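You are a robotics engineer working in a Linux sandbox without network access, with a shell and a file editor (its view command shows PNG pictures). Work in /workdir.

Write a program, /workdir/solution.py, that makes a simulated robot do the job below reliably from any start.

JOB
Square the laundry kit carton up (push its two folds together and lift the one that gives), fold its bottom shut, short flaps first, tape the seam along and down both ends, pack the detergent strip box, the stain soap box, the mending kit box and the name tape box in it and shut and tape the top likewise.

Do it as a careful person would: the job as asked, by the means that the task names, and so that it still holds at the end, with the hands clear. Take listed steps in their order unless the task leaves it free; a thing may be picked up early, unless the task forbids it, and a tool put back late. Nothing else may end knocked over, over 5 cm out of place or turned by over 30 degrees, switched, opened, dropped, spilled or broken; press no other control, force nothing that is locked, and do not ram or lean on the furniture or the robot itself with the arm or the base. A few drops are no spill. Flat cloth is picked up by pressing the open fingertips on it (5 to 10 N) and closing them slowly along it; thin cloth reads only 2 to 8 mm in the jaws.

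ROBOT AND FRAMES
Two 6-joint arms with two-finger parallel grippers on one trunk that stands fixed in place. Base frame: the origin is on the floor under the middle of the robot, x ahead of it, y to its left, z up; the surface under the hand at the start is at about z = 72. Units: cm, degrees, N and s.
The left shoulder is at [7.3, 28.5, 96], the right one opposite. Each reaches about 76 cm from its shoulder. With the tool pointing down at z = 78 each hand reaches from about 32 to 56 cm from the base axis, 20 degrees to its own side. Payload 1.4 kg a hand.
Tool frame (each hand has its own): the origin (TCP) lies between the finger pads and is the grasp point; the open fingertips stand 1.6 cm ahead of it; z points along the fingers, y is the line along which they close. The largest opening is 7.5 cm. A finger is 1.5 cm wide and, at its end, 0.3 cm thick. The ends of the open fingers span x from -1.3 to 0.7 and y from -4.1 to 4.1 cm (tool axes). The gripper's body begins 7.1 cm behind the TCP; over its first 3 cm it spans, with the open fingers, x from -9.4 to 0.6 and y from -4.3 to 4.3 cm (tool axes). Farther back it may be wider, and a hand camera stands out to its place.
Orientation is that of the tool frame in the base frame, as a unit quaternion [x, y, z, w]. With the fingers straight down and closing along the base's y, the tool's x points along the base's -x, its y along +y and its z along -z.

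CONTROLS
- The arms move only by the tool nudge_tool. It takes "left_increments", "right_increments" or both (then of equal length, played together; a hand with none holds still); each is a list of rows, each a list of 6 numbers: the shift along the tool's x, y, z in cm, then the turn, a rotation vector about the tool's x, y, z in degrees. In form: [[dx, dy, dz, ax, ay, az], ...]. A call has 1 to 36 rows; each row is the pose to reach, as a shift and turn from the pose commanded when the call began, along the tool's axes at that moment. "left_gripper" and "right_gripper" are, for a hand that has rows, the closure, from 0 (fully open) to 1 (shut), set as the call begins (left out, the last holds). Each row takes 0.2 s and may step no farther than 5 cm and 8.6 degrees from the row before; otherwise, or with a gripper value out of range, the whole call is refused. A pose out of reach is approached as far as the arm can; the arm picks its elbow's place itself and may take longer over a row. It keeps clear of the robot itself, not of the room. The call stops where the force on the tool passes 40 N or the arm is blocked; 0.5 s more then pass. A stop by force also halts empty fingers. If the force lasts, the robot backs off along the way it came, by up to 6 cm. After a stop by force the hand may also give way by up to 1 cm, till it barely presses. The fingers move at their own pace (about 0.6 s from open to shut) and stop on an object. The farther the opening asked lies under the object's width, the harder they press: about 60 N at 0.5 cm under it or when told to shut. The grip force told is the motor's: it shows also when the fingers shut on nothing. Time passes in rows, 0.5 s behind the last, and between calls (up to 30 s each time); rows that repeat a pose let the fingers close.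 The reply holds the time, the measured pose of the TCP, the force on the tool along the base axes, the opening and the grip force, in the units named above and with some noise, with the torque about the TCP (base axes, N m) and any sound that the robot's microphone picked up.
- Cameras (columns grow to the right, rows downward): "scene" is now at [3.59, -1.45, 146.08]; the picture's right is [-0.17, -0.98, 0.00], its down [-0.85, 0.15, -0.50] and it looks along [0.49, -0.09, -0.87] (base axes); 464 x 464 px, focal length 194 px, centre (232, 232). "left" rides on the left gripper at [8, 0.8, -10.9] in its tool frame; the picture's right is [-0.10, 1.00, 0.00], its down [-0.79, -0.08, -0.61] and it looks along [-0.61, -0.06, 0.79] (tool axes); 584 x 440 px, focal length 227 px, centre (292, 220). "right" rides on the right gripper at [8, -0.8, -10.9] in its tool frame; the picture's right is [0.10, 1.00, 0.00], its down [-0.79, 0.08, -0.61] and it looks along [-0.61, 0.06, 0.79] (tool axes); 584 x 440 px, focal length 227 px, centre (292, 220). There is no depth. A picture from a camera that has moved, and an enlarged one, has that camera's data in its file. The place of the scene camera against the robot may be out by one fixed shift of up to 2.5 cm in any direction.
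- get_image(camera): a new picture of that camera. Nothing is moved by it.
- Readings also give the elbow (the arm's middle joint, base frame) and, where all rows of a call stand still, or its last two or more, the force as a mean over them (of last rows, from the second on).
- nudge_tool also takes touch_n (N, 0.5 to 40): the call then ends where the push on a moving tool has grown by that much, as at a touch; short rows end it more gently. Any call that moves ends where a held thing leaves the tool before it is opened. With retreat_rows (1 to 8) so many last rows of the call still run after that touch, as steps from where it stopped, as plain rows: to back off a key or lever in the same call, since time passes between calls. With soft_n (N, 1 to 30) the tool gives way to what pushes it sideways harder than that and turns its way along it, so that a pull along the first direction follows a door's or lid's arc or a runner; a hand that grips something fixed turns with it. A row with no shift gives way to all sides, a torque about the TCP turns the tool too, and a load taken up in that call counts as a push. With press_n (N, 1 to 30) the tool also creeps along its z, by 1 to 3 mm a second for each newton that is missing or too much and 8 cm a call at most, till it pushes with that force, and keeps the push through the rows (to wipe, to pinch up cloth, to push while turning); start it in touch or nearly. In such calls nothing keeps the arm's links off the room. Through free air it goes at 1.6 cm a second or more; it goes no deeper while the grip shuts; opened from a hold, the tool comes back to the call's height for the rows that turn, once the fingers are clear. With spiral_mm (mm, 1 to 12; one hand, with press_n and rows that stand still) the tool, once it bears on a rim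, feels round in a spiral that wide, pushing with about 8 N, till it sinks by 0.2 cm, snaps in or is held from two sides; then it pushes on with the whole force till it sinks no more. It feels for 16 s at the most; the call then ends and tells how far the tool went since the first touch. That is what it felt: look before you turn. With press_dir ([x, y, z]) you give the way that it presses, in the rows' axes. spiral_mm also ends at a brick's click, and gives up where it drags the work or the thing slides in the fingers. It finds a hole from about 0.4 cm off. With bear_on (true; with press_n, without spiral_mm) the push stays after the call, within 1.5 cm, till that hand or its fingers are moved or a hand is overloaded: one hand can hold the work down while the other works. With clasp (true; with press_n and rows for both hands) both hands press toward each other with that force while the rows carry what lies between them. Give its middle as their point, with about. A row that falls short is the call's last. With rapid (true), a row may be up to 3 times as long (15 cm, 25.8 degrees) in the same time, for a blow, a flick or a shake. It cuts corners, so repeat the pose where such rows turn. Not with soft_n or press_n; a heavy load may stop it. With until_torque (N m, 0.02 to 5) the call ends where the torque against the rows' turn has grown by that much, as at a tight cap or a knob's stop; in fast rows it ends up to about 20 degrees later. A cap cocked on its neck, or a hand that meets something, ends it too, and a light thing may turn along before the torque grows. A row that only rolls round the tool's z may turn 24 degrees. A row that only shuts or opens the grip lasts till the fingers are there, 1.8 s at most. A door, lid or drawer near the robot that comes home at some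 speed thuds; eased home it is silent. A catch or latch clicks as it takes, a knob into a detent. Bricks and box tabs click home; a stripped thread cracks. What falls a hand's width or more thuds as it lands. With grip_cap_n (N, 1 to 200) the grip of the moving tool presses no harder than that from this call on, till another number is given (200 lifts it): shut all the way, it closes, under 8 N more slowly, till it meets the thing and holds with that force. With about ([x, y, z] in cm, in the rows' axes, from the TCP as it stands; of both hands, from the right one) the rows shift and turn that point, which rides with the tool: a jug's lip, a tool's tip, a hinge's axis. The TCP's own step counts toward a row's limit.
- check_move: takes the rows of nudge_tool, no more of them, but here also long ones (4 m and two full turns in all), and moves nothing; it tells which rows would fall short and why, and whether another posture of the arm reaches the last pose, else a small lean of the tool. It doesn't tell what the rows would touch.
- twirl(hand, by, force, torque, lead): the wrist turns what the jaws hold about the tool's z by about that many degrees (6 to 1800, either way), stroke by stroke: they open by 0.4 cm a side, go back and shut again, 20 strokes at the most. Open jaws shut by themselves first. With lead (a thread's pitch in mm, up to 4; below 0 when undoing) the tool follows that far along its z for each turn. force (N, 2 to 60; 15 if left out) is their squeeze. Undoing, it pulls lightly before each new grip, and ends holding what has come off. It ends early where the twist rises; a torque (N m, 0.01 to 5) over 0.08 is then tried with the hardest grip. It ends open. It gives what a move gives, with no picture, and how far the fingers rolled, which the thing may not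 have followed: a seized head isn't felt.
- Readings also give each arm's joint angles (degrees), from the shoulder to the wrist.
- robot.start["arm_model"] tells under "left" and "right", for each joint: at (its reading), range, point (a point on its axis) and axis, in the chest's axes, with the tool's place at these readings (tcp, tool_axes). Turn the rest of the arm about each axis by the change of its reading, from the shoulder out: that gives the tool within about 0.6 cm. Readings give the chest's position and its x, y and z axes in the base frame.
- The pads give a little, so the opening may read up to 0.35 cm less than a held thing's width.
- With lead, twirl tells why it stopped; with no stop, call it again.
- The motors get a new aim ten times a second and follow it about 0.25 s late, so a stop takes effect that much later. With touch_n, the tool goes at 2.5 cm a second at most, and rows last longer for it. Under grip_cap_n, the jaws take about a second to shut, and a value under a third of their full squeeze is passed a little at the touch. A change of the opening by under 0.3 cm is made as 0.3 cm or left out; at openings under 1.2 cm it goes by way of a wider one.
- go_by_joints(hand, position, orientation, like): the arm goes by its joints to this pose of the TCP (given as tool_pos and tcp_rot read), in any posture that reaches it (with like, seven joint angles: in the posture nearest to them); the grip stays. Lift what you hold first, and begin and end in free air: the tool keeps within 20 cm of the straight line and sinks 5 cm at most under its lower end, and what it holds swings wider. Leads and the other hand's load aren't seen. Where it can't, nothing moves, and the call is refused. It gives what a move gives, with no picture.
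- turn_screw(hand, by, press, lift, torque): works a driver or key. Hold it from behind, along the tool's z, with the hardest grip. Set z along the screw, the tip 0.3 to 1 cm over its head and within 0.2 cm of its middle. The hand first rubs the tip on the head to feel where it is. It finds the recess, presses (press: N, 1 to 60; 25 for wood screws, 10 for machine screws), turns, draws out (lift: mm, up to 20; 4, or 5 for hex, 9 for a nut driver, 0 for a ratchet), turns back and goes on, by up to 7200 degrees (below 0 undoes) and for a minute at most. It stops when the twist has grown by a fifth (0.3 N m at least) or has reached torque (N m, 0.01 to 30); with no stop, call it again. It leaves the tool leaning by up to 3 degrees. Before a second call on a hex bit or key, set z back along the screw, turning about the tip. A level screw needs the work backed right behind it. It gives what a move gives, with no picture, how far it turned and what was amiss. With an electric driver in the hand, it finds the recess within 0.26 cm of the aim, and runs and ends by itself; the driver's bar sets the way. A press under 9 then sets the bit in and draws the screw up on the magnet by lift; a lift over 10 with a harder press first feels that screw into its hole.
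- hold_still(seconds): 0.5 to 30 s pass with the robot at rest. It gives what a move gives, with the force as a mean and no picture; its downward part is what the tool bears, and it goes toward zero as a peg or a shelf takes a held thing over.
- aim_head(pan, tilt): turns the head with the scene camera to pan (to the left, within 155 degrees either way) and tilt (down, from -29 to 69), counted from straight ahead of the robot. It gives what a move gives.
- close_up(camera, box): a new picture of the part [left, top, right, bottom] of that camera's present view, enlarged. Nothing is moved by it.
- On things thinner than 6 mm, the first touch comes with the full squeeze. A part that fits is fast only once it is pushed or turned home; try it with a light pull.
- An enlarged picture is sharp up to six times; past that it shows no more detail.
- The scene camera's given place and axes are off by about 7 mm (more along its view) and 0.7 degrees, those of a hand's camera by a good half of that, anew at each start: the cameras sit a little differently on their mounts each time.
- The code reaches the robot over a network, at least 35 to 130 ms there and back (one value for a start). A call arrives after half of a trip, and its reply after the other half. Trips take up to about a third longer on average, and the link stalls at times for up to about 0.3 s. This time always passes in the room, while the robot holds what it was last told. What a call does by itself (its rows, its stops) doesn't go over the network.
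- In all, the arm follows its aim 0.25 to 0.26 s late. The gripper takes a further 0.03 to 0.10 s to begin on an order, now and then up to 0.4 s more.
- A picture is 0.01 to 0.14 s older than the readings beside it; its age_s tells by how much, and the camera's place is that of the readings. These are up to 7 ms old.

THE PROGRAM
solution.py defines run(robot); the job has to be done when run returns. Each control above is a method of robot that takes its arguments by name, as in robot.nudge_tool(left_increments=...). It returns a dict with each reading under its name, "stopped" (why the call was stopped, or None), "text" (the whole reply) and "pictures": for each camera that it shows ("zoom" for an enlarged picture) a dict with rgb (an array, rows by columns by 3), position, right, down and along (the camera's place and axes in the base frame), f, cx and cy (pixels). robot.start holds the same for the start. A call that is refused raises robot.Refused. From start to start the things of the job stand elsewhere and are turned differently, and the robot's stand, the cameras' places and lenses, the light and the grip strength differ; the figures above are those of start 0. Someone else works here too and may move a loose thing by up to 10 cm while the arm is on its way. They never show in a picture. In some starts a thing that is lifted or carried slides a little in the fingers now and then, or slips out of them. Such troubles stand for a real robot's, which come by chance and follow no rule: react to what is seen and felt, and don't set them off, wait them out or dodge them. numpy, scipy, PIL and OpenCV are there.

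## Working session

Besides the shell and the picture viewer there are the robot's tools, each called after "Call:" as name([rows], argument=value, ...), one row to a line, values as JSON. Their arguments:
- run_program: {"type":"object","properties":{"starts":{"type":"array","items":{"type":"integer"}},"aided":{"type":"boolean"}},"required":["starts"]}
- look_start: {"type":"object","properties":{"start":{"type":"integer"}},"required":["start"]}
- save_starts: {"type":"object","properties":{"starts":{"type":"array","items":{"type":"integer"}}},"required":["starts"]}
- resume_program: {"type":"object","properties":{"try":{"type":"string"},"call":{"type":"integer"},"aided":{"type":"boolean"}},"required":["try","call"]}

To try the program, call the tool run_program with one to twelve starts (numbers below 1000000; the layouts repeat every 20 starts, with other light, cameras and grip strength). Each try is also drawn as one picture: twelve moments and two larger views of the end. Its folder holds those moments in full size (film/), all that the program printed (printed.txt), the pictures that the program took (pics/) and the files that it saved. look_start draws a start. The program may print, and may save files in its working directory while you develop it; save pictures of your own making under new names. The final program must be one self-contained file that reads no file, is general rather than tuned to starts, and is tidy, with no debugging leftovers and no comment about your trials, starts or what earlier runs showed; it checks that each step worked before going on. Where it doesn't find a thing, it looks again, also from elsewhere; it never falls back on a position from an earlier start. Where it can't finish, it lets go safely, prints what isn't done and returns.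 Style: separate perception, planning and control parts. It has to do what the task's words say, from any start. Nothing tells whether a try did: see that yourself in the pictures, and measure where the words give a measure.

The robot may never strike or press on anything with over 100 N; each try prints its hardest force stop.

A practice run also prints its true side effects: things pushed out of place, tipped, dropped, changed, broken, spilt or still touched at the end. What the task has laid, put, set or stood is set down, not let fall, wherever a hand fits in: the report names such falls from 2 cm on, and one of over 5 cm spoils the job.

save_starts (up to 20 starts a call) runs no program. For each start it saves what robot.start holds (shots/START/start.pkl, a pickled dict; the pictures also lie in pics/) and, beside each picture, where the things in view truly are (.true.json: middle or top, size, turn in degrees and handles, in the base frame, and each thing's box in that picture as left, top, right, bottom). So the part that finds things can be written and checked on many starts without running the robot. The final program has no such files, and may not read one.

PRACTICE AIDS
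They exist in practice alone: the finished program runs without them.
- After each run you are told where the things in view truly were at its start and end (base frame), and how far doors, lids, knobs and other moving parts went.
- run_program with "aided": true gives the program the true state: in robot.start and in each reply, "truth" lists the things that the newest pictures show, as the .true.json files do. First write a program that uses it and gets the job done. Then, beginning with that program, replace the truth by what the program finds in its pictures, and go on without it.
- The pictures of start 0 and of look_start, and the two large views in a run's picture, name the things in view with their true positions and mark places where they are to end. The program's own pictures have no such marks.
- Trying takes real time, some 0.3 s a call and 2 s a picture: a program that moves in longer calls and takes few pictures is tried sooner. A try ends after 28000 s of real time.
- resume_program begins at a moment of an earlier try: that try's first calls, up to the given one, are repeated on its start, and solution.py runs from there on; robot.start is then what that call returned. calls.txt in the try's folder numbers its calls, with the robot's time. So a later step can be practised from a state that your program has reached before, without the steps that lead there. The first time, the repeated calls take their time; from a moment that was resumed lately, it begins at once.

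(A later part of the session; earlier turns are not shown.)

```bash
cd /workdir; wc -l lib/*.py; tail -n 120 runs/104_start21/log.txt | cut -c1-220
```

```text
   247 lib/a_geo.py
   131 lib/b_shapes.py
   325 lib/c_see.py
   141 lib/d_room.py
   148 lib/dbg.py
   188 lib/e_ctl.py
   319 lib/f_cell.py
   142 lib/g_square.py
   210 lib/h_turn.py
   146 lib/i_flaps.py
   147 lib/j_tape.py
   204 lib/k_pack.py
    97 lib/m_job.py
    26 lib/x1.py
     9 lib/x2.py
     9 lib/x3.py
     2 lib/x4.py
  2491 total
  tape 34 -9 -58 3.4 [ 34. -39.  31.]
  pair -1.5 ((-60, 28, -30, 0.6), (-90, 28, -30, 0.3))
#167 L p=35.5,4.0,101.4 c=28.2,9.1,105.9 F=-0,-0,-0 w=7.51 R p=22.8,-19.8,95.4 c=22.8,-19.8,95.4 F=0,1,-0 w=7.51 Bb=54 Fb=54 Lb=101 Rb=97  STOP row 13: the arm would meet the robot's body; short by 0.7 cm a q=[21. 19. 84
#175 L p=-7.1,-0.1,9.1 c=-7.0,-0.0,9.0 F=-1,0,0 w=7.51  
#179 L p=-7.1,0.0,5.5 c=-6.9,0.1,5.4 F=-0,0,0 w=7.51  
#180 L p=-6.3,-0.0,2.9 c=-7.0,-0.0,2.0 F=-1,-0,4 w=7.51 Bb=64 Fb=63  
#181 L p=-6.3,-0.0,0.9 c=-9.1,-0.1,-1.5 F=0,-0,10 w=7.51 Bb=87 Fb=86  
#182 L p=-7.0,-0.1,0.2 c=-11.9,-0.3,-3.6 F=0,-0,18 w=7.51 Bb=90 Fb=91  
#183 R p=21.9,-31.5,-1.4 c=22.1,-31.4,-1.4 F=-1,-0,0 w=7.51  
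  fit tape g 0.9 2 
#186 R p=27.8,-25.6,-9.0 c=27.9,-25.5,-9.1 F=-1,-0,-0 w=5.98  
#190 R p=28.0,-25.6,-14.0 c=27.9,-25.5,-14.1 F=-1,-0,0 w=5.98  
#191 R p=27.9,-25.4,-17.1 c=27.8,-25.3,-17.2 F=-0,-1,1 w=5.98  
#192 R p=27.8,-25.4,-17.1 c=27.8,-25.3,-17.2 F=-0,-1,1 w=2.18  
#193 R p=28.0,-25.5,-16.0 c=28.0,-24.6,-15.3 F=-0,-0,-5 w=2.18  
#194 R p=28.1,-25.5,-12.0 c=28.0,-24.6,-11.3 F=0,1,-5 w=2.18  
#195 R p=33.9,-10.8,4.8 c=33.8,-10.1,5.6 F=-1,1,-4 w=2.18  
#196 R p=18.8,2.3,25.9 c=19.2,2.8,27.6 F=-0,-1,-5 w=2.18  
#197 R p=17.3,2.1,15.8 c=17.7,2.9,17.5 F=1,0,-4 w=2.18  
#198 R p=13.9,2.2,15.9 c=11.6,2.6,16.6 F=7,-0,-4 w=2.18 rip 
#199 R p=10.8,2.7,21.5 c=10.4,3.0,22.2 F=0,-0,-4 w=2.18 rip, rip 
#200 R p=9.4,2.2,21.4 c=9.5,2.5,22.1 F=0,0,-2 w=2.18  
#201 R p=8.0,2.1,21.3 c=7.8,1.6,20.5 F=1,-2,2 w=2.18 rip 
#202 R p=4.2,2.0,21.2 c=3.9,1.6,20.2 F=1,1,3 w=2.18  
#203 R p=-0.8,2.1,20.9 c=-1.2,1.9,20.3 F=1,1,4 w=2.18 rip, rip 
#204 L p=-7.0,-0.1,2.4 c=-7.0,-0.0,2.5 F=-1,0,-1 w=7.51  
#205 L p=-10.9,0.0,6.9 c=-11.0,-0.0,7.0 F=1,-0,-0 w=7.51  
#206 L p=-8.7,20.9,17.0 c=-8.5,21.1,17.2 F=-0,0,0 w=7.51  
#207 R p=-14.5,2.4,19.8 c=-15.4,2.4,19.4 F=2,1,4 w=2.18 rip, rip, rip 
#208 R p=-13.9,2.2,32.9 c=-13.2,2.2,33.7 F=2,-1,-6 w=2.18 snap 
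#209 R p=32.0,-4.3,14.2 c=32.4,-3.6,15.0 F=1,1,-3 w=2.18  
#210 R p=27.9,-25.4,-11.0 c=27.8,-24.4,-10.3 F=1,0,-4 w=2.18  
#211 R p=27.8,-25.4,-14.5 c=27.8,-24.4,-13.8 F=-1,0,-3 w=2.18  
#212 R p=27.7,-25.2,-15.6 c=27.7,-24.2,-14.8 F=-0,1,-3 w=2.18  
#213 R p=27.9,-25.2,-16.9 c=27.8,-24.4,-16.3 F=1,1,-3 w=2.18  
#214 R p=27.9,-25.3,-17.1 c=27.7,-25.2,-17.1 F=1,-1,1 w=2.18  
#215 R p=27.8,-25.3,-17.1 c=27.7,-25.2,-17.1 F=0,-1,-1 w=5.98  
#216 R p=27.7,-25.2,-8.1 c=27.7,-25.2,-8.1 F=0,0,-0 w=5.98  
  taped True 1.0
#221 472s tape_e 33,-10,86/-59 Bb=90 Fb=91 Lw=87 | 34,-10/-58 90,90,90,90,90 rip snap
  taped True 1.0
#291 621s tape_e 33,-10,86/-59 | 34,-10/-57 90,90,90,90,90 rip snap
  pair 1.0 ((0, 55, 20, 0.6), (-90, 35, -20, 0.6))
  tip {-541: np.float64(1.0), -361: np.float64(1.5)}
  fit carton 0.31 3 
  fit carton 0.38 3 
  fit carton 0.35 3 
  tip {-319: np.float64(3.1)}
#340 714s <lambd 43,-6,78/-73 Lb=98 | 43,-6/-72 90,0,0,0,0 thud
  fill left 33 -3 -26
  pair -1.0 ((90, 28, -30, 0.3), (30, 28, -30, 0.6))
  pair -99.0 ((0, 38, 0, 0.6), (60, 50, 30, 0.6))
  pair -99.0 ((0, 38, 0, 0.6), (60, 38, 30, 0.9))
  pair -0.9 ((90, 28, 0, 0.6), (30, 28, -30, 0.3))
#369 769s shift_ 33,-3,78/-27 | 33,-3/-27 90,0,0,0,0 
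#399 821s open_w 32,-3,78/-28 Bt=-19 Ft=-20 Lt=-30 Rb=94 Rt=-29 | 33,-3/-27 90,-3,-22,-29,-19 
  inside 0.0 0.0 0.0 0.0
  pack deter 0.6 (0, 0, 6, -7)
  confirm detergent strip box 0.72 0.76 [0.5 2.3] 3
  stow [ 0.   6.  13.   2.2] depth 0.4
  inside 8.0 0.1 0.0 0.0
#423 866s pack 32,-3,78/-27 | 33,-3/-27 90,-3,-22,-29,-19 
  fit stain  0.51 2 2
  fit stain  0.42 2 1
  fit stain  0.43 2 0
  fit stain  0.42 4 1
  fit stain  0.42 4 0
  pack stain 0.9 (0, -2.6, 0, 0)
  confirm stain soap box 0.54 0.55 [0. 6.] 2
  stow [-2.6  0.  18.   3. ] depth 1.8
  inside 7.8 3.7 0.0 0.0
#447 914s pack 32,-3,78/-27 | 33,-3/-27 90,-3,-22,-29,-19 
  pack mendi 1.0 (180, -2.6, 24, 0)
  stow [-2.6 24.   8.   3. ] depth 0.1
  inside 1.6 2.0 7.1 0.0
#469 953s pack 32,-3,78/-27 Ft=-17 | 33,-3/-27 90,-3,-22,-29,-19 
  pack name  -0.5 (0, 1.3, 6, -7)
#479 R p=-37.2,7.6,-10.4 c=-37.2,7.6,-10.4 F=-2,3,21 w=5.61 Bt=-19 Ft=-17 Lb=90 Lt=-84  STOP ow 1: the arm would meet the robot's body; short by 0.6 cm and q=[ 69.  51.  78.  13.  65. -20.]
the name tape box was not gripped; trying again
  pack name  -0.6 (180, 0, 0, -7)
#497 R p=-35.9,5.9,-9.9 c=-35.9,5.9,-9.9 F=2,-1,7 w=5.61 Lt=-67 Rb=90  STOP row 17: the arm would meet the robot's body; short by 1.2 cm a q=[ 67.  53.  72.  25.  57. -15.]
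  fit name t 0.0 2 2
  fit name t 0.0 2 1
  fit name t 0.0 2 0
  fit name t 0.0 4 2
  fit name t 0.0 4 1
  fit name t 0.0 4 0
  pack name  2.8 (0, 0, 12, 0)
  confirm carton 0.59 0.78 [0.7 8.3] 2
  stow [ 0.  12.   8.   3.8] depth -0.4
  inside 1.2 1.6 6.7 4.9
#539 1080s pack 36,-2,78/-8 Lb=90 Lt=-57 | 35,-2/-16 90,-3,-22,-29,-19 
  confirm carton 0.37 0.58 [ 2.1 14.7] 3
the carton has been moved; trying again
  confirm carton 0.7 0.71 [0.5 0. ] 3
  pair -0.1 ((98, 7), (85, 0))
  confirm carton 0.53 0.56 [0.5 0. ] 2
#632 L p=-4.9,-2.5,-6.1 c=-1.9,-0.8,-6.9 F=-6,-2,2 R p=5.6,5.3,-5.7 c=5.6,5.3,-5.7 F=2,-1,2 Bt=54 Ft=53 Lt=-76 Rt=89  STOP ow 2: the arm would meet the other arm; short by 0.5 cm and 1. q=[ 51.  37.  83.  54.  63. -65.] 
#636 R p=5.6,5.3,-5.7 c=5.6,5.3,-5.7 F=2,0,3  STOP ow 1: the arm would meet the other arm; short by 0.4 cm and 0. q=[ 24.  19. 111.  29.  73. -37.]
  confirm carton 0.24 0.71 [12.6  4.3] 3
the carton has been moved; trying again
  confirm carton 0.58 0.6 [0.5 0. ] 3
  fit carton 0.52 3 
  pair 0.6 ((85, 7), (85, 0))
  confirm carton 0.53 0.55 [0.5 2. ] 2
  confirm carton 0.53 0.53 [0. 0.] 3
  confirm carton 0.55 0.56 [0.5 0. ] 2
  pair 0.4 ((-30, 50, 30, 0.3), (-60, 28, 0, 0.6))
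  confirm carton 0.53 0.53 [0. 0.] 3
#804 1578s <lambd 34,-10,78/-28 Bt=53 Ft=53 Rt=89 | 35,-10/-28 90,-53,51,90,53 
Stopped: the flaps do not fold shut. Not done: fold the top shut; tape the top; put the tape gun back.
```

```bash
cd /workdir; cat lib/i_flaps.py
```

```text
class Folding(Turning):
    """Folding the upper flaps of the standing carton shut, each hand from its own side of the seam."""
    # A fingertip's ways: how far out from the middle and how high over the rim, the tool's lean and the push in N.
    FLARE = ((8.3, 10.0, 36), (8.6, 5.8, 36), (12.0, 5.6, 35), (14.2, 4.8, 33), (15.5, 3.7, 31), (12.5, 6.0, 34), (12.0, 11.0, 36))
    SPLAY = ((7.3, 5.7, 42), (9.0, 5.2, 42), (10.2, 4.6, 42), (6.5, 6.0, 42), (6.5, 11.0, 42))
    SHORT = ((11.2, 5.7, 35), (9.7, 5.2, 33), (8.2, 4.3, 31), (7.0, 2.9, 28), (6.3, 1.2, 26),
             (6.6, -2.0, 22, -1), (7.3, -3.4, 18, -2), (8.3, -4.1, 15, -3), (9.0, -4.5, 13, -4), (9.5, -4.7, 12, -5))
    LONG = ((12.0, 11.0, 34), (11.3, 6.3, 28), (8.8, 6.0, 26), (7.4, 5.5, 28), (6.0, 4.9, 32), (4.6, 4.2, 38), (3.4, 2.8, 44), (2.9, 0.6, 46))

    def seam(self, carton=None):
        """A frame in the middle of the carton's rim, x along the seam and away from the robot."""
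        carton = carton or self.carton
        return level(carton['x'], carton['y'], wrapped(carton['yaw'] + 20, 180) - 20, BOARD_Z + carton.rim)

    def plan_flaps(self, options, steps, at, touch=(), sides=('left', 'right')):
        """For each hand, what gives its poses for some steps; `at(arm, *choice, *step)` is a hand's pose."""
        arms = [self.arms[side] for side in sides]
        tasks = [(options, lambda *c, arm=arm: [at(arm, *c, *step[:3]) for step in steps]) for arm in arms]
        if len(arms) == 2:
            choices = self.plan_both(*tasks, but=[self.carton], touch=touch)
        else:
            choices = [self.plan(*sides, *tasks[0], -2.0, but=[self.carton], avoid=[Cluster(self.other(*sides).balls())])]
        return [lambda *steps, arm=arm, c=c: [at(arm, *c, *step) for step in steps] for arm, c in zip(arms, choices)]

    def plan_shorts(self, steps):
        S, (T, half) = self.seam(), self.carton.changed(**{'long+': -12, 'long-': -12}).parts()
        squaring = np.clip(0.17 * (90 - self.carton['spread']), -2.5, 2.5)

        def at(arm, yaw, tilt, out, height, lean, push=0.0, down=0.0):
            R = rot(Y, tilt * arm.way) @ tool_down(-arm.way * yaw, lean)
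            tip = [-arm.way * out, arm.way * np.interp(height, (-3.5, 1, 4.5, 5.7), (2.8, 0, squaring, squaring - 0.8)), height - 0.4]
            return arm.kin.straining(S @ tip_at(R, tip), push * arm.way * S[:3, 0] - down * Z)

        return self.plan_flaps(variants((85, 72, 98, 60), (0, 7, -7, 14)), steps, at, [Block(T[i], half[i]) for i in (5, 7)])

    def over_long(self, arm, yaw, along, out, height, lean, push=0.0, down=0.0):
        S = self.seam()
        T = S @ tip_at(tool_down(-arm.way * yaw, lean), [along, arm.way * out, height])
        return arm.kin.straining(T, -push * arm.way * S[:3, 1] - down * Z)

    def plan_longs(self, steps):
        return self.plan_flaps(variants((80, 65, 95, 50), (0, -2, 2)), steps, self.over_long)

    def approach(self, left, right, steps):
        """Bring both fingertips over the carton and down to where they begin their push."""
        self.go_both(*left(steps[0]), *right(steps[0]), 0.0)
        self.confirm(self.carton)
        self.move(*left(steps[1]), *right(steps[1]), speed=8)

    def flare(self, plan, steps, seconds):
        """Bend two opposite flaps outward."""
        left, right = plan(steps)
        self.approach(left, right, steps)
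        self.march(left(*steps[2:5]), right(*steps[2:5]))
        self.wait(seconds)
        self.move(left(*steps[5:]), right(*steps[5:]), speed=8)

    def flare_longs(self):
        """Take the long flaps out of the short ones' way."""
        leaning = np.clip(max(self.carton['long+'], self.carton['long-']), 0, 40)
        out, height = min(4.4, HALF[1] - FLAP * sin(leaning) - 1.2), FLAP * cos(leaning) - 1.7
        self.flare(self.plan_longs, ((out, 10.5, 42), (out, height, 42)) + self.SPLAY, 3)
        self.carton = self.carton.changed(**{'long+': -12, 'long-': -12})

    def open_wide(self):
        """Flare all four flaps, to let a hand in between them."""
        self.flare_longs()
        self.flare(self.plan_shorts, self.FLARE, 5)
        self.find_flaps(-28, -12)

    def give_way(self):
        """Take both fingertips off flaps that do not fold."""
        away = unit((self.left.tip - self.right.tip) * (1, 1, 0))
        self.move(*([shifted(arm.pose, arm.way * out * away + up * Z) for out, up in ((0.5, 0), (3, 1.5), (3, 9))] for arm in self.arms.values()), speed=8)
        return False

    def fold_shorts(self, packed):
        """Fold the short flaps far past the level, so that they stay there; False if they jam.

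        In the packed carton the far one goes only as far as the goods, and is held there for longer."""
        out = 13.4 + FLAP * sin(max(0.0, -self.carton['short+'], -self.carton['short-']))
        start = (out + 0.4, 10.0, 36), (out, 5.8 - 0.2 * (out - 13.4), 36)
        left, right = self.plan_shorts(start + self.SHORT)
        self.approach(left, right, start)
        self.servo(*left(start[1]), *right(start[1]), tries=1)
        if not self.march(left(*self.SHORT[:5]), right(*self.SHORT[:5])):
            return self.give_way()
        if packed:
            self.move(right=right(*self.SHORT[5:7]), speed=2, touch_n=6)
            self.move(right=shifted(self.right.aim, -0.7 * Z), speed=2)
        if not self.move(left(*self.SHORT[5:]), None if packed else right(*self.SHORT[5:]), speed=3, hold=2, touch_n=24):
            for _ in range(1 + 2 * packed):
                self.wait(20)
        leaving = (7.4, -3.0, 19), (7.0, 0, 25), (7.0, 4, 30), (7.0, 11, 40)
        ways = [way(leaving[int(arm.tip[2] - self.seam()[2, 3] > -2.7)], *leaving[1:]) for arm, way in ((self.left, left), (self.right, right))]
        self.move(*ways, speed=7)
        return True

    def fold_longs(self):
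        """Fold both long flaps at once and press their creases; False if they are held up by the short ones."""
        left, right = self.plan_longs(self.LONG)
        self.approach(left, right, self.LONG)
        if not self.march(left(*self.LONG[2:7]), right(*self.LONG[2:7])):
            return self.give_way()
        self.move(left(*self.LONG[7:]), right(*self.LONG[7:]), speed=4)
        self.move(left((2.9, 0.4, 46, 0, 10)), right((2.9, 0.4, 46, 0, 10)), speed=2)
        self.wait(20)
        leaving = (3.3, 2.6, 44), (5, 6, 44), (9, 12, 40)
        self.move(left(*leaving), right(*leaving), speed=8)
        return True

    def find_flaps(self, short, long, span=4.0, turn=10.0):
        """Find the carton, whose upper flaps are expected at about these angles, and the angles that they have."""
        expected = self.carton.changed(spread=90, **dict(zip(Carton.UPPER, (short, long) * 2)))
        views = self.watch(expected)
        carton = search(expected, views, span, turn, 1.0)[0]
        for _ in range(2):
            for part, name in ((5, 'long+'), (7, 'long-')):
                carton = scan(carton, name, np.arange(-35, 92, 5), views, [part])
            covered = min(carton['long+'], carton['long-']) > 35
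            for part, name in ((4, 'short+'), (6, 'short-')):
                carton = scan(carton, name, np.arange(5 if covered else 95, -50, -5), views, [part])
                if covered and quality(carton, views, 0.35, parts=[part]) < 0.7:
                    carton = carton.changed(**{name: 90})
            free = [name for name in Carton.UPPER if name[0] == 'l' or carton[name] < 70] + ['spread'] * (carton.stance == 'stilts' and long < 20)
            carton, rating = fitted(carton, views, 1.5, 5, self.loose([self.carton]), **dict.fromkeys(free, 6))
        self.carton = carton
        if rating < 0.5:
            self.find_carton(carton, **dict.fromkeys(free, 6))

    def fold_shut(self, packed):
        """Fold the short flaps and then the long ones."""
        place = self.work_place()
        for attempt in range(4):
            self.shift_to(*place, self.carton['yaw'] + wrapped(-26 - self.carton['yaw'], 180), (5, 14))
            if attempt or max(self.carton['long+'], self.carton['long-']) > -4:
                self.flare_longs()
            if not self.fold_shorts(packed):
                self.find_flaps(0, -12)
                continue
            self.find_flaps(90, 52 if self.fold_longs() else 0)
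            if min(self.carton['long+'], self.carton['long-']) > 35 and min(self.carton['short+'], self.carton['short-']) > 60:
                return
        raise Failed('the flaps do not fold shut')
```

```bash
cd /workdir; cat lib/k_pack.py lib/m_job.py; cat lib/dbg.py | head -150
```

```text
class Packing(Taping):
    """Putting the packets into the carton: two rows and two layers, toward its far end."""
    FLOOR, SQUEEZE = 0.76, 14.0
    SLOTS = {'detergent strip box': (3.5, 0.0), 'stain soap box': (-3.6, 0.0),  # aside of the seam, and over the floor
             'mending kit box': (3.0, 2.8), 'name tape box': (-3.0, 3.0)}

    @staticmethod
    def hand_on(packet, off, lean, tilt=0.0):
        """The hand's pose in a packet's frame, its fingertips `off` ahead of the middle."""
        return tip_at(tool_down(0, lean, tilt), [off, 0, max(0.65, 2 * packet.half[2] - 1.9) + 0.7 * packet.half[1] * sin(abs(tilt))])

    @staticmethod
    def gape(packet):
        return min(OPEN, 2 * packet.half[1] + 2.2)

    def picks(self, side, packet, leans, tilts):
        """The ranked ways (flip, off, lean, tilt) for a hand to take a packet."""
        def way(flip, *hold):
            T = packet.changed(yaw=packet['yaw'] + flip).foot @ self.hand_on(packet, *hold)
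            return [T, shifted(T, 4 * Z)]

        options = [(abs(off) * 0.2 + abs(tilt) * 0.1, (flip, off, lean, tilt))
                   for flip, off, lean, tilt in itertools.product((0, 180), (0, 1.3, -1.3, -2.6), leans, tilts)]
        return self.ranked(side, options, way, self.gape(packet), but=[packet])

    def stowing(self, carton, packet, off, lean, tilt, along):
        """The hand's poses from over the carton down to the packet's place in it."""
        aside, layer = self.SLOTS[packet.name]
        S, floor = shifted(self.seam(carton), -carton.rim * Z), self.FLOOR + layer
        way = []
        for share, height, pitch in ((0.3, 19.3, 10), (0.3, 14.5, 3), (0.45, 10.5, 0), (0.7, floor + 3, 0), (1, floor, 0)):
            R = rot(X, math.copysign(tilt, aside)) @ rot(Y, -pitch)
            lift = packet.half[1] * sin(tilt) + packet.half[0] * sin(pitch)
            way.append(S @ pose(R, [along, aside * share, height + lift]) @ self.hand_on(packet, off, lean))
        return way

    def stows(self, side, carton, packet):
        """The ranked ways (off, lean, tilt, along) for a hand to put a packet in."""
        T, half = carton.parts()
        options = [(0.25 * abs(along - 2.3) + 0.03 * tilt, (off, lean, tilt, along)) for off, lean, tilt, along in
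                   itertools.product((0, 1.3, -1.3, -2.6), (0, 6, 12, 18, 24), (8, 13, 18), np.arange(1.4, 4.0, 0.8))]
        return self.ranked(side, options, lambda *c: self.stowing(carton, packet, *c), 2 * packet.half[1] + 0.3, but=[self.carton, packet],
                           touch=[Block(T[i], half[i]) for i in range(8)])

    def plan_packing(self, side, packet):
        """The merit, the room left, and a pick and a stow that go together."""
        best = {}
        for stow in self.stows(side, self.carton, packet)[::-1]:
            best[stow[2][:2]] = stow
        pairs = [(min(pick[1] + 1, stow[1]) + 0.3 * (pick[0] + stow[0]) - 0.08 * abs(pick[2][2] - lean), min(pick[1], stow[1]), pick[2], stow[2])
                 for pick in self.picks(side, packet, range(-6, 34, 6), (0, 7, -7))
                 for (off, lean), stow in best.items() if off == pick[2][1] and abs(pick[2][2] - lean) <= 12]
        return max(pairs, key=lambda pair: pair[0])

    def packing_spot(self):
        """The hand that packs, and the carton where that hand reaches into it best."""
        middle, plans = self.work_place(), []
        flared = self.carton.changed(**dict(zip(Carton.UPPER, (-28, -15) * 2)))
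        side = 'left'
        for x, y, yaw in itertools.product((-1, 1.5), (3, 0, 6), (-32, -38, -26)):
            spot = flared.changed(x=middle[0] + x, y=middle[1] + y, yaw=yaw)
            rooms = [self.stows(side, spot, Packet(0, 0, 0, name))[0][1] for name in list(Packet.KINDS)[:2]]
            plans.append((min(*rooms, 2.0) + min(self.clearance(spot), 3.0) - 0.001 * len(plans), side, spot))
        return max(plans, key=lambda plan: plan[0])[1:]

    def find_packet(self, name):
        """Find a packet near where it was last known, whichever side of it is up; None if it is not there."""
        last, views = self.packets[name], []
        others = self.loose([last])
        for attempt in range(4):
            side = min(self.arms, key=lambda side: np.linalg.norm(self.arms[side].kin.base - last.foot[:2, 3]) + 8 * (side == 'right'))
            points = apply(last.foot, CORNERS * (last.half + np.array([1, 1, 0]) * (5 + 4 * attempt)))
            taken = [view.posture for view in views if view.camera == side]
            fresh = self.look_from(side, points, unlike=taken, near=22 + 4 * attempt, far=36 + 5 * attempt), self.overview(points, 6 + 5 * attempt)
            views, fits = views[-2:] + [view for view in fresh if view is not None], []
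            for up in (2, 1, 0):
                fits.append(fitted(Packet(last['x'], last['y'], last['yaw'], name, up), views, 12 + 7 * attempt, 90, others))
                if fits[0][1] > 0.62:
                    break
            found, rating = max(fits, key=lambda fit: fit[1])
            if rating > 0.55 - 0.05 * attempt:
                self.packets[name] = found
                return found
        return None

    def lies_inside(self, side, name):
        """Whether a hand's camera, held over the carton, sees a packet's colour through its opening."""
        S = self.seam()
        options = variants((15, 25, 5, 35), (2, 0, 4), (11, 9.5, 13))

        def over(lean, along, up):
            return [S @ tip_at(tool_down(0, lean), [along, 0, up])]

        self.go(side, *over(*self.plan(side, options, over, -1.5, opening=OPEN, but=[self.carton])), OPEN, hold=2)
        view = self.view(side)
        opening = view.project(apply(S, [[x, y, 0] for x in np.arange(-10, 10, 0.3) for y in np.arange(-6.6, 6.7, 0.3)]))
        print('  inside', *[f'{100 * view.look_up(view.colour((c,)) * view.clear, opening).mean():.1f}' for _, c in Packet.KINDS.values()])
        return view.look_up(view.colour(Packet.KINDS[name][1:]) * view.clear, opening).mean() > 0.012

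    def topple(self, packet):
        """Push a packet that stands on edge over onto its face."""
        height, others = 2 * packet.half[2], self.obstacles([packet])

        def way(toward, yaw, lean):
            R, ahead = tool_down(yaw, lean), packet.foot[:3, 1] * toward
            start = packet.foot[:3, 3] + (height - 1.0) * Z - ahead * (packet.half[1] + bulge(R, ahead, 1.0))
            return [tip_at(R, start + ahead * along + up * Z) for along, up in ((-1.5, 5), (-1.5, 0), (0.7 * height, 0), (0.7 * height, 5))]

        def crowded(toward):
            landing = np.array([[*apply(packet.foot, [0, toward * (packet.half[1] + height / 2), 1]), height / 2]])
            return max(0.0, 1 - min(other.distance(landing) for other in others))

        options = [(cost + crowded(choice[0]), choice) for cost, choice in variants((1, -1), (0, 30, -30, 60, -60), (15, 0, 30, 45))]
        side, (_, left, choice, _) = max(((side, self.ranked(side, options, way, but=[packet])[0]) for side in self.arms), key=lambda plan: plan[1][0])
        if left < -1.0:
            raise Failed(f'the {packet.name} is out of reach')
        self.go(side, way(*choice)[0], 0.0)
        self.move(**{side: way(*choice)[1:]}, speed=4)

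    def take(self, side, packet, flip, *hold):
        """Grip a packet gently and lift it."""
        arm, packet = self.arms[side], packet.changed(yaw=packet['yaw'] + flip)
        T, self.packets[packet.name] = packet.foot @ self.hand_on(packet, *hold), packet
        self.go(side, shifted(T, 5.5 * Z), self.gape(packet))
        self.confirm(packet)
        self.servo(**{side: shifted(T, 3.2 * Z)}, tries=1, speed=8)
        self.move(**{side: shifted(arm.aim, -3.2 * Z)}, speed=2.5, touch_n=7)
        if arm.tip[2] - apply(T, TIP)[2] < 0.9:
            self.move(**{side: arm.aim}, grip={side: 0.0}, grip_cap_n=self.SQUEEZE, hold=7)
        if abs(arm.width - 2 * packet.half[1]) > 0.7:
            self.release(side, OPEN, shifted(T, 7 * Z))
            raise Upset(f'the {packet.name} was not gripped')
        centres = np.linspace(-1, 1, 3)[:, None] * (packet.half[0] - packet.half[1], 0, 0) + packet.half * Z
        arm.held, arm.hold = self.packets.pop(packet.name), inv(packet.foot) @ T
        arm.load = placed(inv(arm.hold), np.column_stack([centres, np.full(3, packet.half[1] + 0.5)]))
        self.move(**{side: shifted(arm.aim, 5 * Z)}, speed=8)

    def set_down(self, side, packet):
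        T = packet.foot @ self.arms[side].hold
        self.go(side, shifted(T, 4 * Z), speed=18)
        self.move(**{side: shifted(T, -1.5 * Z)}, speed=2.5, touch_n=5)
        self.packets[packet.name] = packet
        self.release(side, self.gape(packet), shifted(self.arms[side].aim, 6 * Z))

    def stow(self, side, packet, choice, short_of):
        """Lower the held packet to its place, or at most `short_of` cm short of it, and let go."""
        arm, way = self.arms[side], self.stowing(self.carton, packet, *choice)
        self.go(side, way[0], speed=18)
        self.confirm(self.carton)
        self.servo(**{side: way[1]}, tries=1, speed=6)
        lag = arm.aim[:3, 3] - arm.pose[:3, 3]
        self.move(**{side: [shifted(T, lag) for T in way[2:-1] + [shifted(way[-1], -0.8 * Z)]]}, speed=2.5, touch_n=6)
        depth = arm.pose[2, 3] - way[-1][2, 3]
        print('  stow', np.array(choice), 'depth', round(depth, 1))
        rising = [T for T in way[::-1] if T[2, 3] > arm.pose[2, 3] + 1] or [way[0]]
        if depth > short_of:
            self.move(**{side: rising}, speed=8)
            raise Upset(f'something in the carton is in the way of the {packet.name}')
        self.packets[packet.name] = packet.changed(x=self.carton['x'], y=self.carton['y'])
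        self.release(side, min(OPEN, arm.width + 1.0), rising)

    def relay(self, packet, packer):
        """Move a packet to where the packing hand takes it better."""
        side, (_, left, pick, _) = max(((side, self.picks(side, packet, range(-12, 48, 6), (0, 8, -8, 16, -16))[0]) for side in self.arms),
                                       key=lambda plan: plan[1][0])
        if left < -1.5:
            raise Failed(f'the {packet.name} is out of reach')
        spots = [packet.changed(x=x, y=y, yaw=yaw) for yaw in range(-90, 91, 30) for x, y, _ in
                 apply(self.board.foot, [[x, y, 0] for x in range(-10, 11, 4) for y in range(-38, 39, 4)])]
        things = self.obstacles([packet])
        spots = [(0.01 * math.dist(spot.foot[:2, 3], packet.foot[:2, 3]), (spot,)) for spot in spots
                 if min(thing.distance(np.column_stack([spot.corners(), np.zeros(8)])) for thing in things) > 3]
        merits = {}
        for hand, T in ((side, self.hand_on(packet, *pick[1:])), (packer, self.hand_on(packet, 0, 12))):
            for merit, _, (spot,), _ in self.ranked(hand, spots, lambda spot: [spot.foot @ T, shifted(spot.foot @ T, 5 * Z)], OPEN, but=[packet]):
                merits[spot] = min(merits.get(spot, 99), merit)
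        self.take(side, packet, *pick)
        self.set_down(side, max(merits, key=merits.get))

    def pack(self, name, side, spot):
        """Find a packet, bring it nearer if need be, and put it in the carton."""
        self.shift_to(spot['x'], spot['y'], self.carton['yaw'] + wrapped(spot['yaw'] - self.carton['yaw'], 180), (3.5, 10))
        for attempt in range(6):
            near = math.dist(self.packets[name].foot[:2, 3], self.carton.foot[:2, 3]) < 18
            inside = near and self.lies_inside(side, name)
            packet = None if inside else self.find_packet(name)
            if packet is None:
                if not (inside or self.lies_inside(side, name)):
                    raise Failed(f'the {name} is not found')
                del self.packets[name]
                return
            if packet.up != 2:
                self.topple(packet)
                continue
            _, left, pick, stow = self.plan_packing(side, packet)
            print('  pack', name[:5], round(left, 1), pick)
            if left < -0.3 and attempt < 2:
                self.relay(packet, side)
            else:
                self.take(side, packet, *pick)
                self.stow(side, packet, stow, min(1.9 + 0.9 * self.upsets, 3.7))
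        raise Failed(f'the {name} is not packed')


# ======================================================================================
# The job
# ======================================================================================

class Job(Packing):
    """The steps in their order, each begun afresh after an upset."""

    def __init__(self, robot):
        super().__init__(robot)
        self.home = None
        self.steps = [('find the things', self.begin),
                      ('square the carton up', self.square_up),
                      ('stand it on its top flaps', self.stand),
                      ('fold the bottom shut', lambda: self.fold_shut(False)),
                      ('tape the bottom', self.tape),
                      ('turn the carton over', lambda: self.turn_over(self.work_place())),
                      ('pack the four boxes', self.fill),
                      ('fold the top shut', lambda: self.fold_shut(True)),
                      ('tape the top', self.tape),
                      ('put the tape gun back', lambda: self.move_gun(self.home))]

    def persist(self, step, *arguments):
        for self.upsets in range(5):
            try:
                return step(*arguments)
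            except Upset as upset:
                print(f'{upset}; trying again')
                self.let_go()
                self.find_again()
        raise Failed('it went wrong too often')

    def let_go(self):
        """Lift the hands, and put what they hold back where they took it."""
        self.move(*(shifted(arm.pose, 5 * Z * (arm.busy or arm.held is not None)) for arm in self.arms.values()), speed=8)
        for side, arm in self.arms.items():
            arm.busy, arm.astray = False, True
        for side, arm in self.arms.items():
            thing = arm.held
            if thing is not None and arm.load is not None:
                try:
                    self.lay_gun(thing) if isinstance(thing, Gun) else self.set_down(side, thing)
                except Upset as upset:
                    print(upset)
            if arm.held is not None:
                below = (arm.pose @ inv(arm.hold))[:, 3]
                fallen = thing.changed(x=below[0], y=below[1])
                if isinstance(thing, Gun):
                    self.gun = fallen
                else:
                    self.packets[thing.name] = fallen
                self.release(side, OPEN, arm.aim)

    def find_again(self):
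        if self.carton.stance == 'lying' and not self.carton['short+']:
            self.find_tube(self.carton, 10, 20)
        else:
            self.find_carton(self.carton, 8, 20)

    def begin(self):
        self.survey()
        self.home = self.gun.changed()

    def stand(self):
        if self.carton['spread'] < 80:
            self.square_up()
        self.stand_up(self.work_place())

    def tape(self):
        spot = self.taping_spot()
        rack = self.gun_place(spot)
        if self.carton.stance == 'upright':
            rack = self.gun.changed()
        yaw = self.carton['yaw'] + wrapped(spot['yaw'] - self.carton['yaw'], 180)
        print('  tape', round(spot['x']), round(spot['y']), spot['yaw'], np.round(self.taping_room(spot)[0], 1), np.round(list(rack.values.values())))
        for turn in (0, -180):
            self.persist(self.tape_end, spot, yaw + turn, rack)

    def fill(self):
        side, spot = self.packing_spot()
        print('  fill', side, round(spot['x']), round(spot['y']), spot['yaw'])
        self.persist(self.shift_to, spot['x'], spot['y'], self.carton['yaw'] + wrapped(spot['yaw'] - self.carton['yaw'], 180))
        if self.carton['short+'] > -15:
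            self.persist(self.open_wide)
        for name in Packet.KINDS:
            if name in self.packets:
                self.persist(self.pack, name, side, spot)

    def work(self):
        try:
            while self.steps:
                self.persist(self.steps[0][1])
                del self.steps[0]
        except Failed as failure:
            print(f'Stopped: {failure}. Not done: ' + '; '.join(name for name, _ in self.steps) + '.')
            self.let_go()


# ---- development aids (not part of the final program)
import pickle, time
np.set_printoptions(precision=2, suppress=True, linewidth=170)
_call, _play = Rig.call, Rig.play
Rig.n = 0; Rig.VERBOSE = False
def call(self, name, **kw):
    self.n += 1
    r = _call(self, name, **kw)
    self.truth = {t['name'].replace('laundry kit carton', 'c'): t for t in r.get('truth') or []} or getattr(self, 'truth', {})
    return r
def play(self, rows, grip, options):
    for side, way in rows.items():
        k = self.arms[side].kin; q = k.solve(np.array(way)); m = k.margin(q)
        if m.min() < 1.1: print('!! limit', side, q[m.argmin()].round())
    why = _play(self, rows, grip, options)
    if self.VERBOSE or (why and 'touch_n' not in options):
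        s = f"#{self.n}"
        for side in rows:
            a = self.arms[side]
            F = inv(getattr(self, 'ref', np.eye(4))); pt = TIP; f = lambda v: ','.join(f'{x:.1f}' for x in v)
            s += f" {side[0].upper()} p={f(apply(F @ a.pose, pt))} c={f(apply(F @ a.aim, pt))} F={','.join(f'{x:.0f}' for x in F[:3, :3] @ a.force)}" + (f" w={a.width}" if a.width > .1 else '')
        s += ''.join(f" {n.split()[1][0].upper()}{n.split()[2][0]}={t['now']:.0f}" for n, t in sorted(self.truth.items()) if 'now' in t and (n == 'c left wall' and abs(t['now'] - 90) > 3 or n.endswith('flap') and abs(t['now'] - self.__dict__.setdefault('was', {}).get(n, 0)) > 3 and not self.was.update({n: t['now']})))
        C = true_frame(self) if getattr(self, 'body', 0) else None
        if C is not None and self.body == 2: s += f" C={f(apply(F, C[:3, 3])[:2])}/{wrapped(heading(F[:3, :3] @ C[:3, 1]), 180):.0f}" + (f" tilt={math.degrees(math.acos(min(1, abs(C[2, 0])))):.0f}" if abs(C[2, 0]) < .999 else '')
        elif C is not None: s += f" C={f(C[:3, 3])} top={f(C[:3, 0])} tilt={math.degrees(math.asin(np.clip(C[2, 0], -1, 1))):.0f} seam={wrapped(heading(C[:3, 1]), 180):.0f}/{math.degrees(math.asin(np.clip(C[2, 1], -1, 1))):.0f}"
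        print(s, self.reply.get('heard', ''), ('STOP ' + why[8:70] + ''.join(f' q={self.arms[s].q.round()}' for s in rows if 'meet' in why)) if why else '')
    return why
Rig.call, Rig.play = call, play
_view_of = Cell.view_of
def view_of(self, camera, picture):
    v = _view_of(self, camera, picture); v.n = self.n
    name = f'v{self.n:03d}{camera[0]}'
    cv2.imwrite(name + '.png', v.rgb[..., ::-1])
    pickle.dump(dict(pic={k: x for k, x in picture.items() if k != 'rgb'}, T=v.T, clear=np.packbits(v.clear), cam=camera, truth=getattr(self, 'truth', {}), board=self.board and self.board.values,
                     carton=self.carton and (self.carton.values, self.carton.stance), posture=getattr(v, 'posture', None), tag=getattr(self, 'tag', '')), open(name + '.pkl', 'wb'))
    return v
Cell.view_of = view_of
SKIP = ('steps', 'robot', 'lenses', 'reply', 'saved')
def flat(o):
    if isinstance(o, (Shape, Arm, Kinematics)): return ('obj', type(o).__name__, flat(o.__dict__))
    if isinstance(o, dict): return {k: flat(v) for k, v in o.items()}
    return o
def unflat(o):
    if isinstance(o, tuple) and len(o) == 3 and isinstance(o[0], str) and o[0] == 'obj':
        x = object.__new__(globals()[o[1]]); x.__dict__.update(unflat(o[2])); return x
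    if isinstance(o, dict): return {k: unflat(v) for k, v in o.items()}
    return o
def mark(self, tag=''):
    self.saved = getattr(self, 'saved', {})
    self.saved[self.n] = pickle.dumps(flat({k: v for k, v in self.__dict__.items() if k not in SKIP + ('left', 'right')}))
    pickle.dump(self.saved, open('state.pkl', 'wb'))
def resumed(cls, robot):
    import glob, os
    best = []
    for f in [f for f in sorted(glob.glob('/workdir/runs/*/state.pkl'))[::-1] if int(f.split('/')[3].split('_')[0]) >= 75][:200]:
        for n, b in pickle.load(open(f, 'rb')).items():
            arms = pickle.loads(b)['arms']
            best.append((round(sum(np.abs(a[2]['q'] - a[2]['offsets'] - np.array(robot.start[s + '_joint angles'])[Kinematics.USED]).sum() for s, a in arms.items()), 1), len(best), os.path.dirname(f), n))
    miss, _, d, n = min(best); print('resumed', d[-11:], n, miss)
    class R: start = pickle.load(open(f"/workdir/shots/{int(d.split('start')[1]) % 40}/start.pkl", 'rb'))
    g = cls(R); g.robot = robot; g.saved = pickle.load(open(d + '/state.pkl', 'rb'))
    g.__dict__.update(unflat(pickle.loads(g.saved[n]))); g.left, g.right = g.arms['left'], g.arms['right']
    for a in g.arms.values(): a.kin.range[2, 0] = Kinematics.STRETCHED + a.offsets[2]; [a.__dict__.setdefault(k, None) for k in ('astray', 'held', 'hold')]
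    for k, v in g.packets.items(): g.packets[k] = Packet(v['x'], v['y'], v['yaw'], k)
    if 'left_tool_pos' in robot.start: g.reply = robot.start
    g.upsets = 0
    if miss > 3:
        for a in g.arms.values(): a.read(robot.start); a.astray = True
    return g
Cell.mark = mark
def true_frame(g):
    loc = {'front': [0, 0, -7.67], 'back': [0, 0, 7.67], 'left': [0, 11.15, 0], 'right': [0, -11.15, 0]}
    a, b = [], []
    for n, t in g.truth.items():
        w = n.split()
        if n == 'c': a.append(loc['front']); b.append(t['centre'])
        elif w[0] == 'c' and w[-1] == 'wall': a.append(loc[w[1]]); b.append(t['centre'])
        elif w[0] == 'c' and w[-1] == 'flap':
            h = (5.05 if w[1] in ('front', 'back') else 4.65) * (1 if w[2] == 'top' else -1)
            a.append(np.add(loc[w[1]], [h, 0, 0])); b.append(t['pivot'])
    if len(a) < 3 or abs(g.truth.get('c left wall', {'now': 90})['now'] - 90) > 20: return None
    a, b = np.array(a, float), np.array(b, float)
    R = Rotation.align_vectors(b - b.mean(0), a - a.mean(0))[0].as_matrix()
    return pose(R, b.mean(0) - R @ a.mean(0))
def show(g, tag=''):
    C = true_frame(g); s = f"#{g.n} {g.reply['t']:.0f}s {tag}"
    if C is not None: s += f" {C[0, 3]:.0f},{C[1, 3]:.0f},{C[2, 3]:.0f}/{wrapped(heading(C[:3, 1]), 180):.0f}"
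    for n, t in sorted(g.truth.items()):
        w = n.split()
        if 'now' in t and (n == 'c left wall' or (w[-1] == 'flap' and abs(t['now']) > 1.5)):
            if abs(t['now'] - g.__dict__.setdefault('shown', {}).get(n, 0)) > 2.5: s += f" {w[1][0].upper()}{w[2][0]}={t['now']:.0f}"; g.shown[n] = t['now']
    if g.carton: s += f" | {g.carton['x']:.0f},{g.carton['y']:.0f}/{wrapped(g.carton['yaw'], 180):.0f} " + ','.join(f'{g.carton[k]:.0f}' for k in ('spread',) + Carton.UPPER)
    s += ' ' + ' '.join(sorted({w for h in g.heard for w in re.findall('rip|snap|thud|crack|click', h)})); g.heard = []
    print(s)
Cell.show = show
_fitted = fitted
def fitted(shape, views, *a, **k):
    r = _fitted(shape, views, *a, **k)
    if r[1] < 0.55 or Rig.VERBOSE: print('  fit', getattr(shape, 'name', type(shape).__name__)[:6], round(r[1], 2), len(views), getattr(shape, 'up', ''))
    return r
_ranked, _choose_pair = Cell.ranked, choose_pair
def plan(self, side, options, way, least=-0.5, **limits):
    _, left, choice, _ = self.ranked(side, options, way, **limits)[0]
    if left < 1 or Rig.VERBOSE: print('  plan', way.__qualname__.split('.')[1], side, round(left, 1), choice)
    if left < least: raise Failed(f'the {side} arm has no room for its next move')
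    return choice
def choose_pair(*a, **k):
    r = _choose_pair(*a, **k)
    if r[0] < 1 or Rig.VERBOSE: print('  pair', round(r[0], 1), r[1:])
    return r
Cell.plan = plan
def steps(g, *names):
    for name in names:
        try: (getattr(g, name) if isinstance(name, str) else name)()
        except Failed as e: print('FAILED', e); g.show(); return False
        g.show(name if isinstance(name, str) else ''); g.mark()
    return True
_move = Rig.move
Rig.SPLIT = False
def move(self, left=None, right=None, **k):
    n = max(len(w) if isinstance(w, list) else 1 for w in (left, right))
    if not Rig.SPLIT or n == 1 or k.get('spin') == 42: return _move(self, left, right, **k)
    for i in range(n):
        why = _move(self, *(w[min(i, len(w) - 1)] if isinstance(w, list) else w for w in (left, right)), **{**k, 'hold': k.get('hold', 0) * (i == n - 1)})
        if why: return why
Rig.move = move

_persist = Job.persist
def persist(self, step, *a):
    n = self.n
    try: return _persist(self, step, *a)
    finally:
      if self.n > max(n, getattr(self, 'last_shown', 0)) or step is self.steps[0][1]:
        self.n > getattr(self, 'last_shown', 0) and self.show(getattr(step, '__name__', '')[:6]); self.last_shown = self.n; self.left_steps = len(self.steps) - (step is self.steps[0][1]); self.mark()
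Job.persist = persist
def go_on(robot, left=None):
    g = resumed(Job, robot); g.steps = g.steps[-(left or g.left_steps):]
    return g
def logged(fn, n=2):
    import builtins
    log = open('log.txt', 'w'); say = builtins.print; last = []
    def quiet(*a, **k):
        say(*a, file=log, flush=True); last.append(' '.join(map(str, a))[:150])
    globals()['print'] = quiet
    try: fn()
    finally: say('\n'.join(last[-n:]))
```

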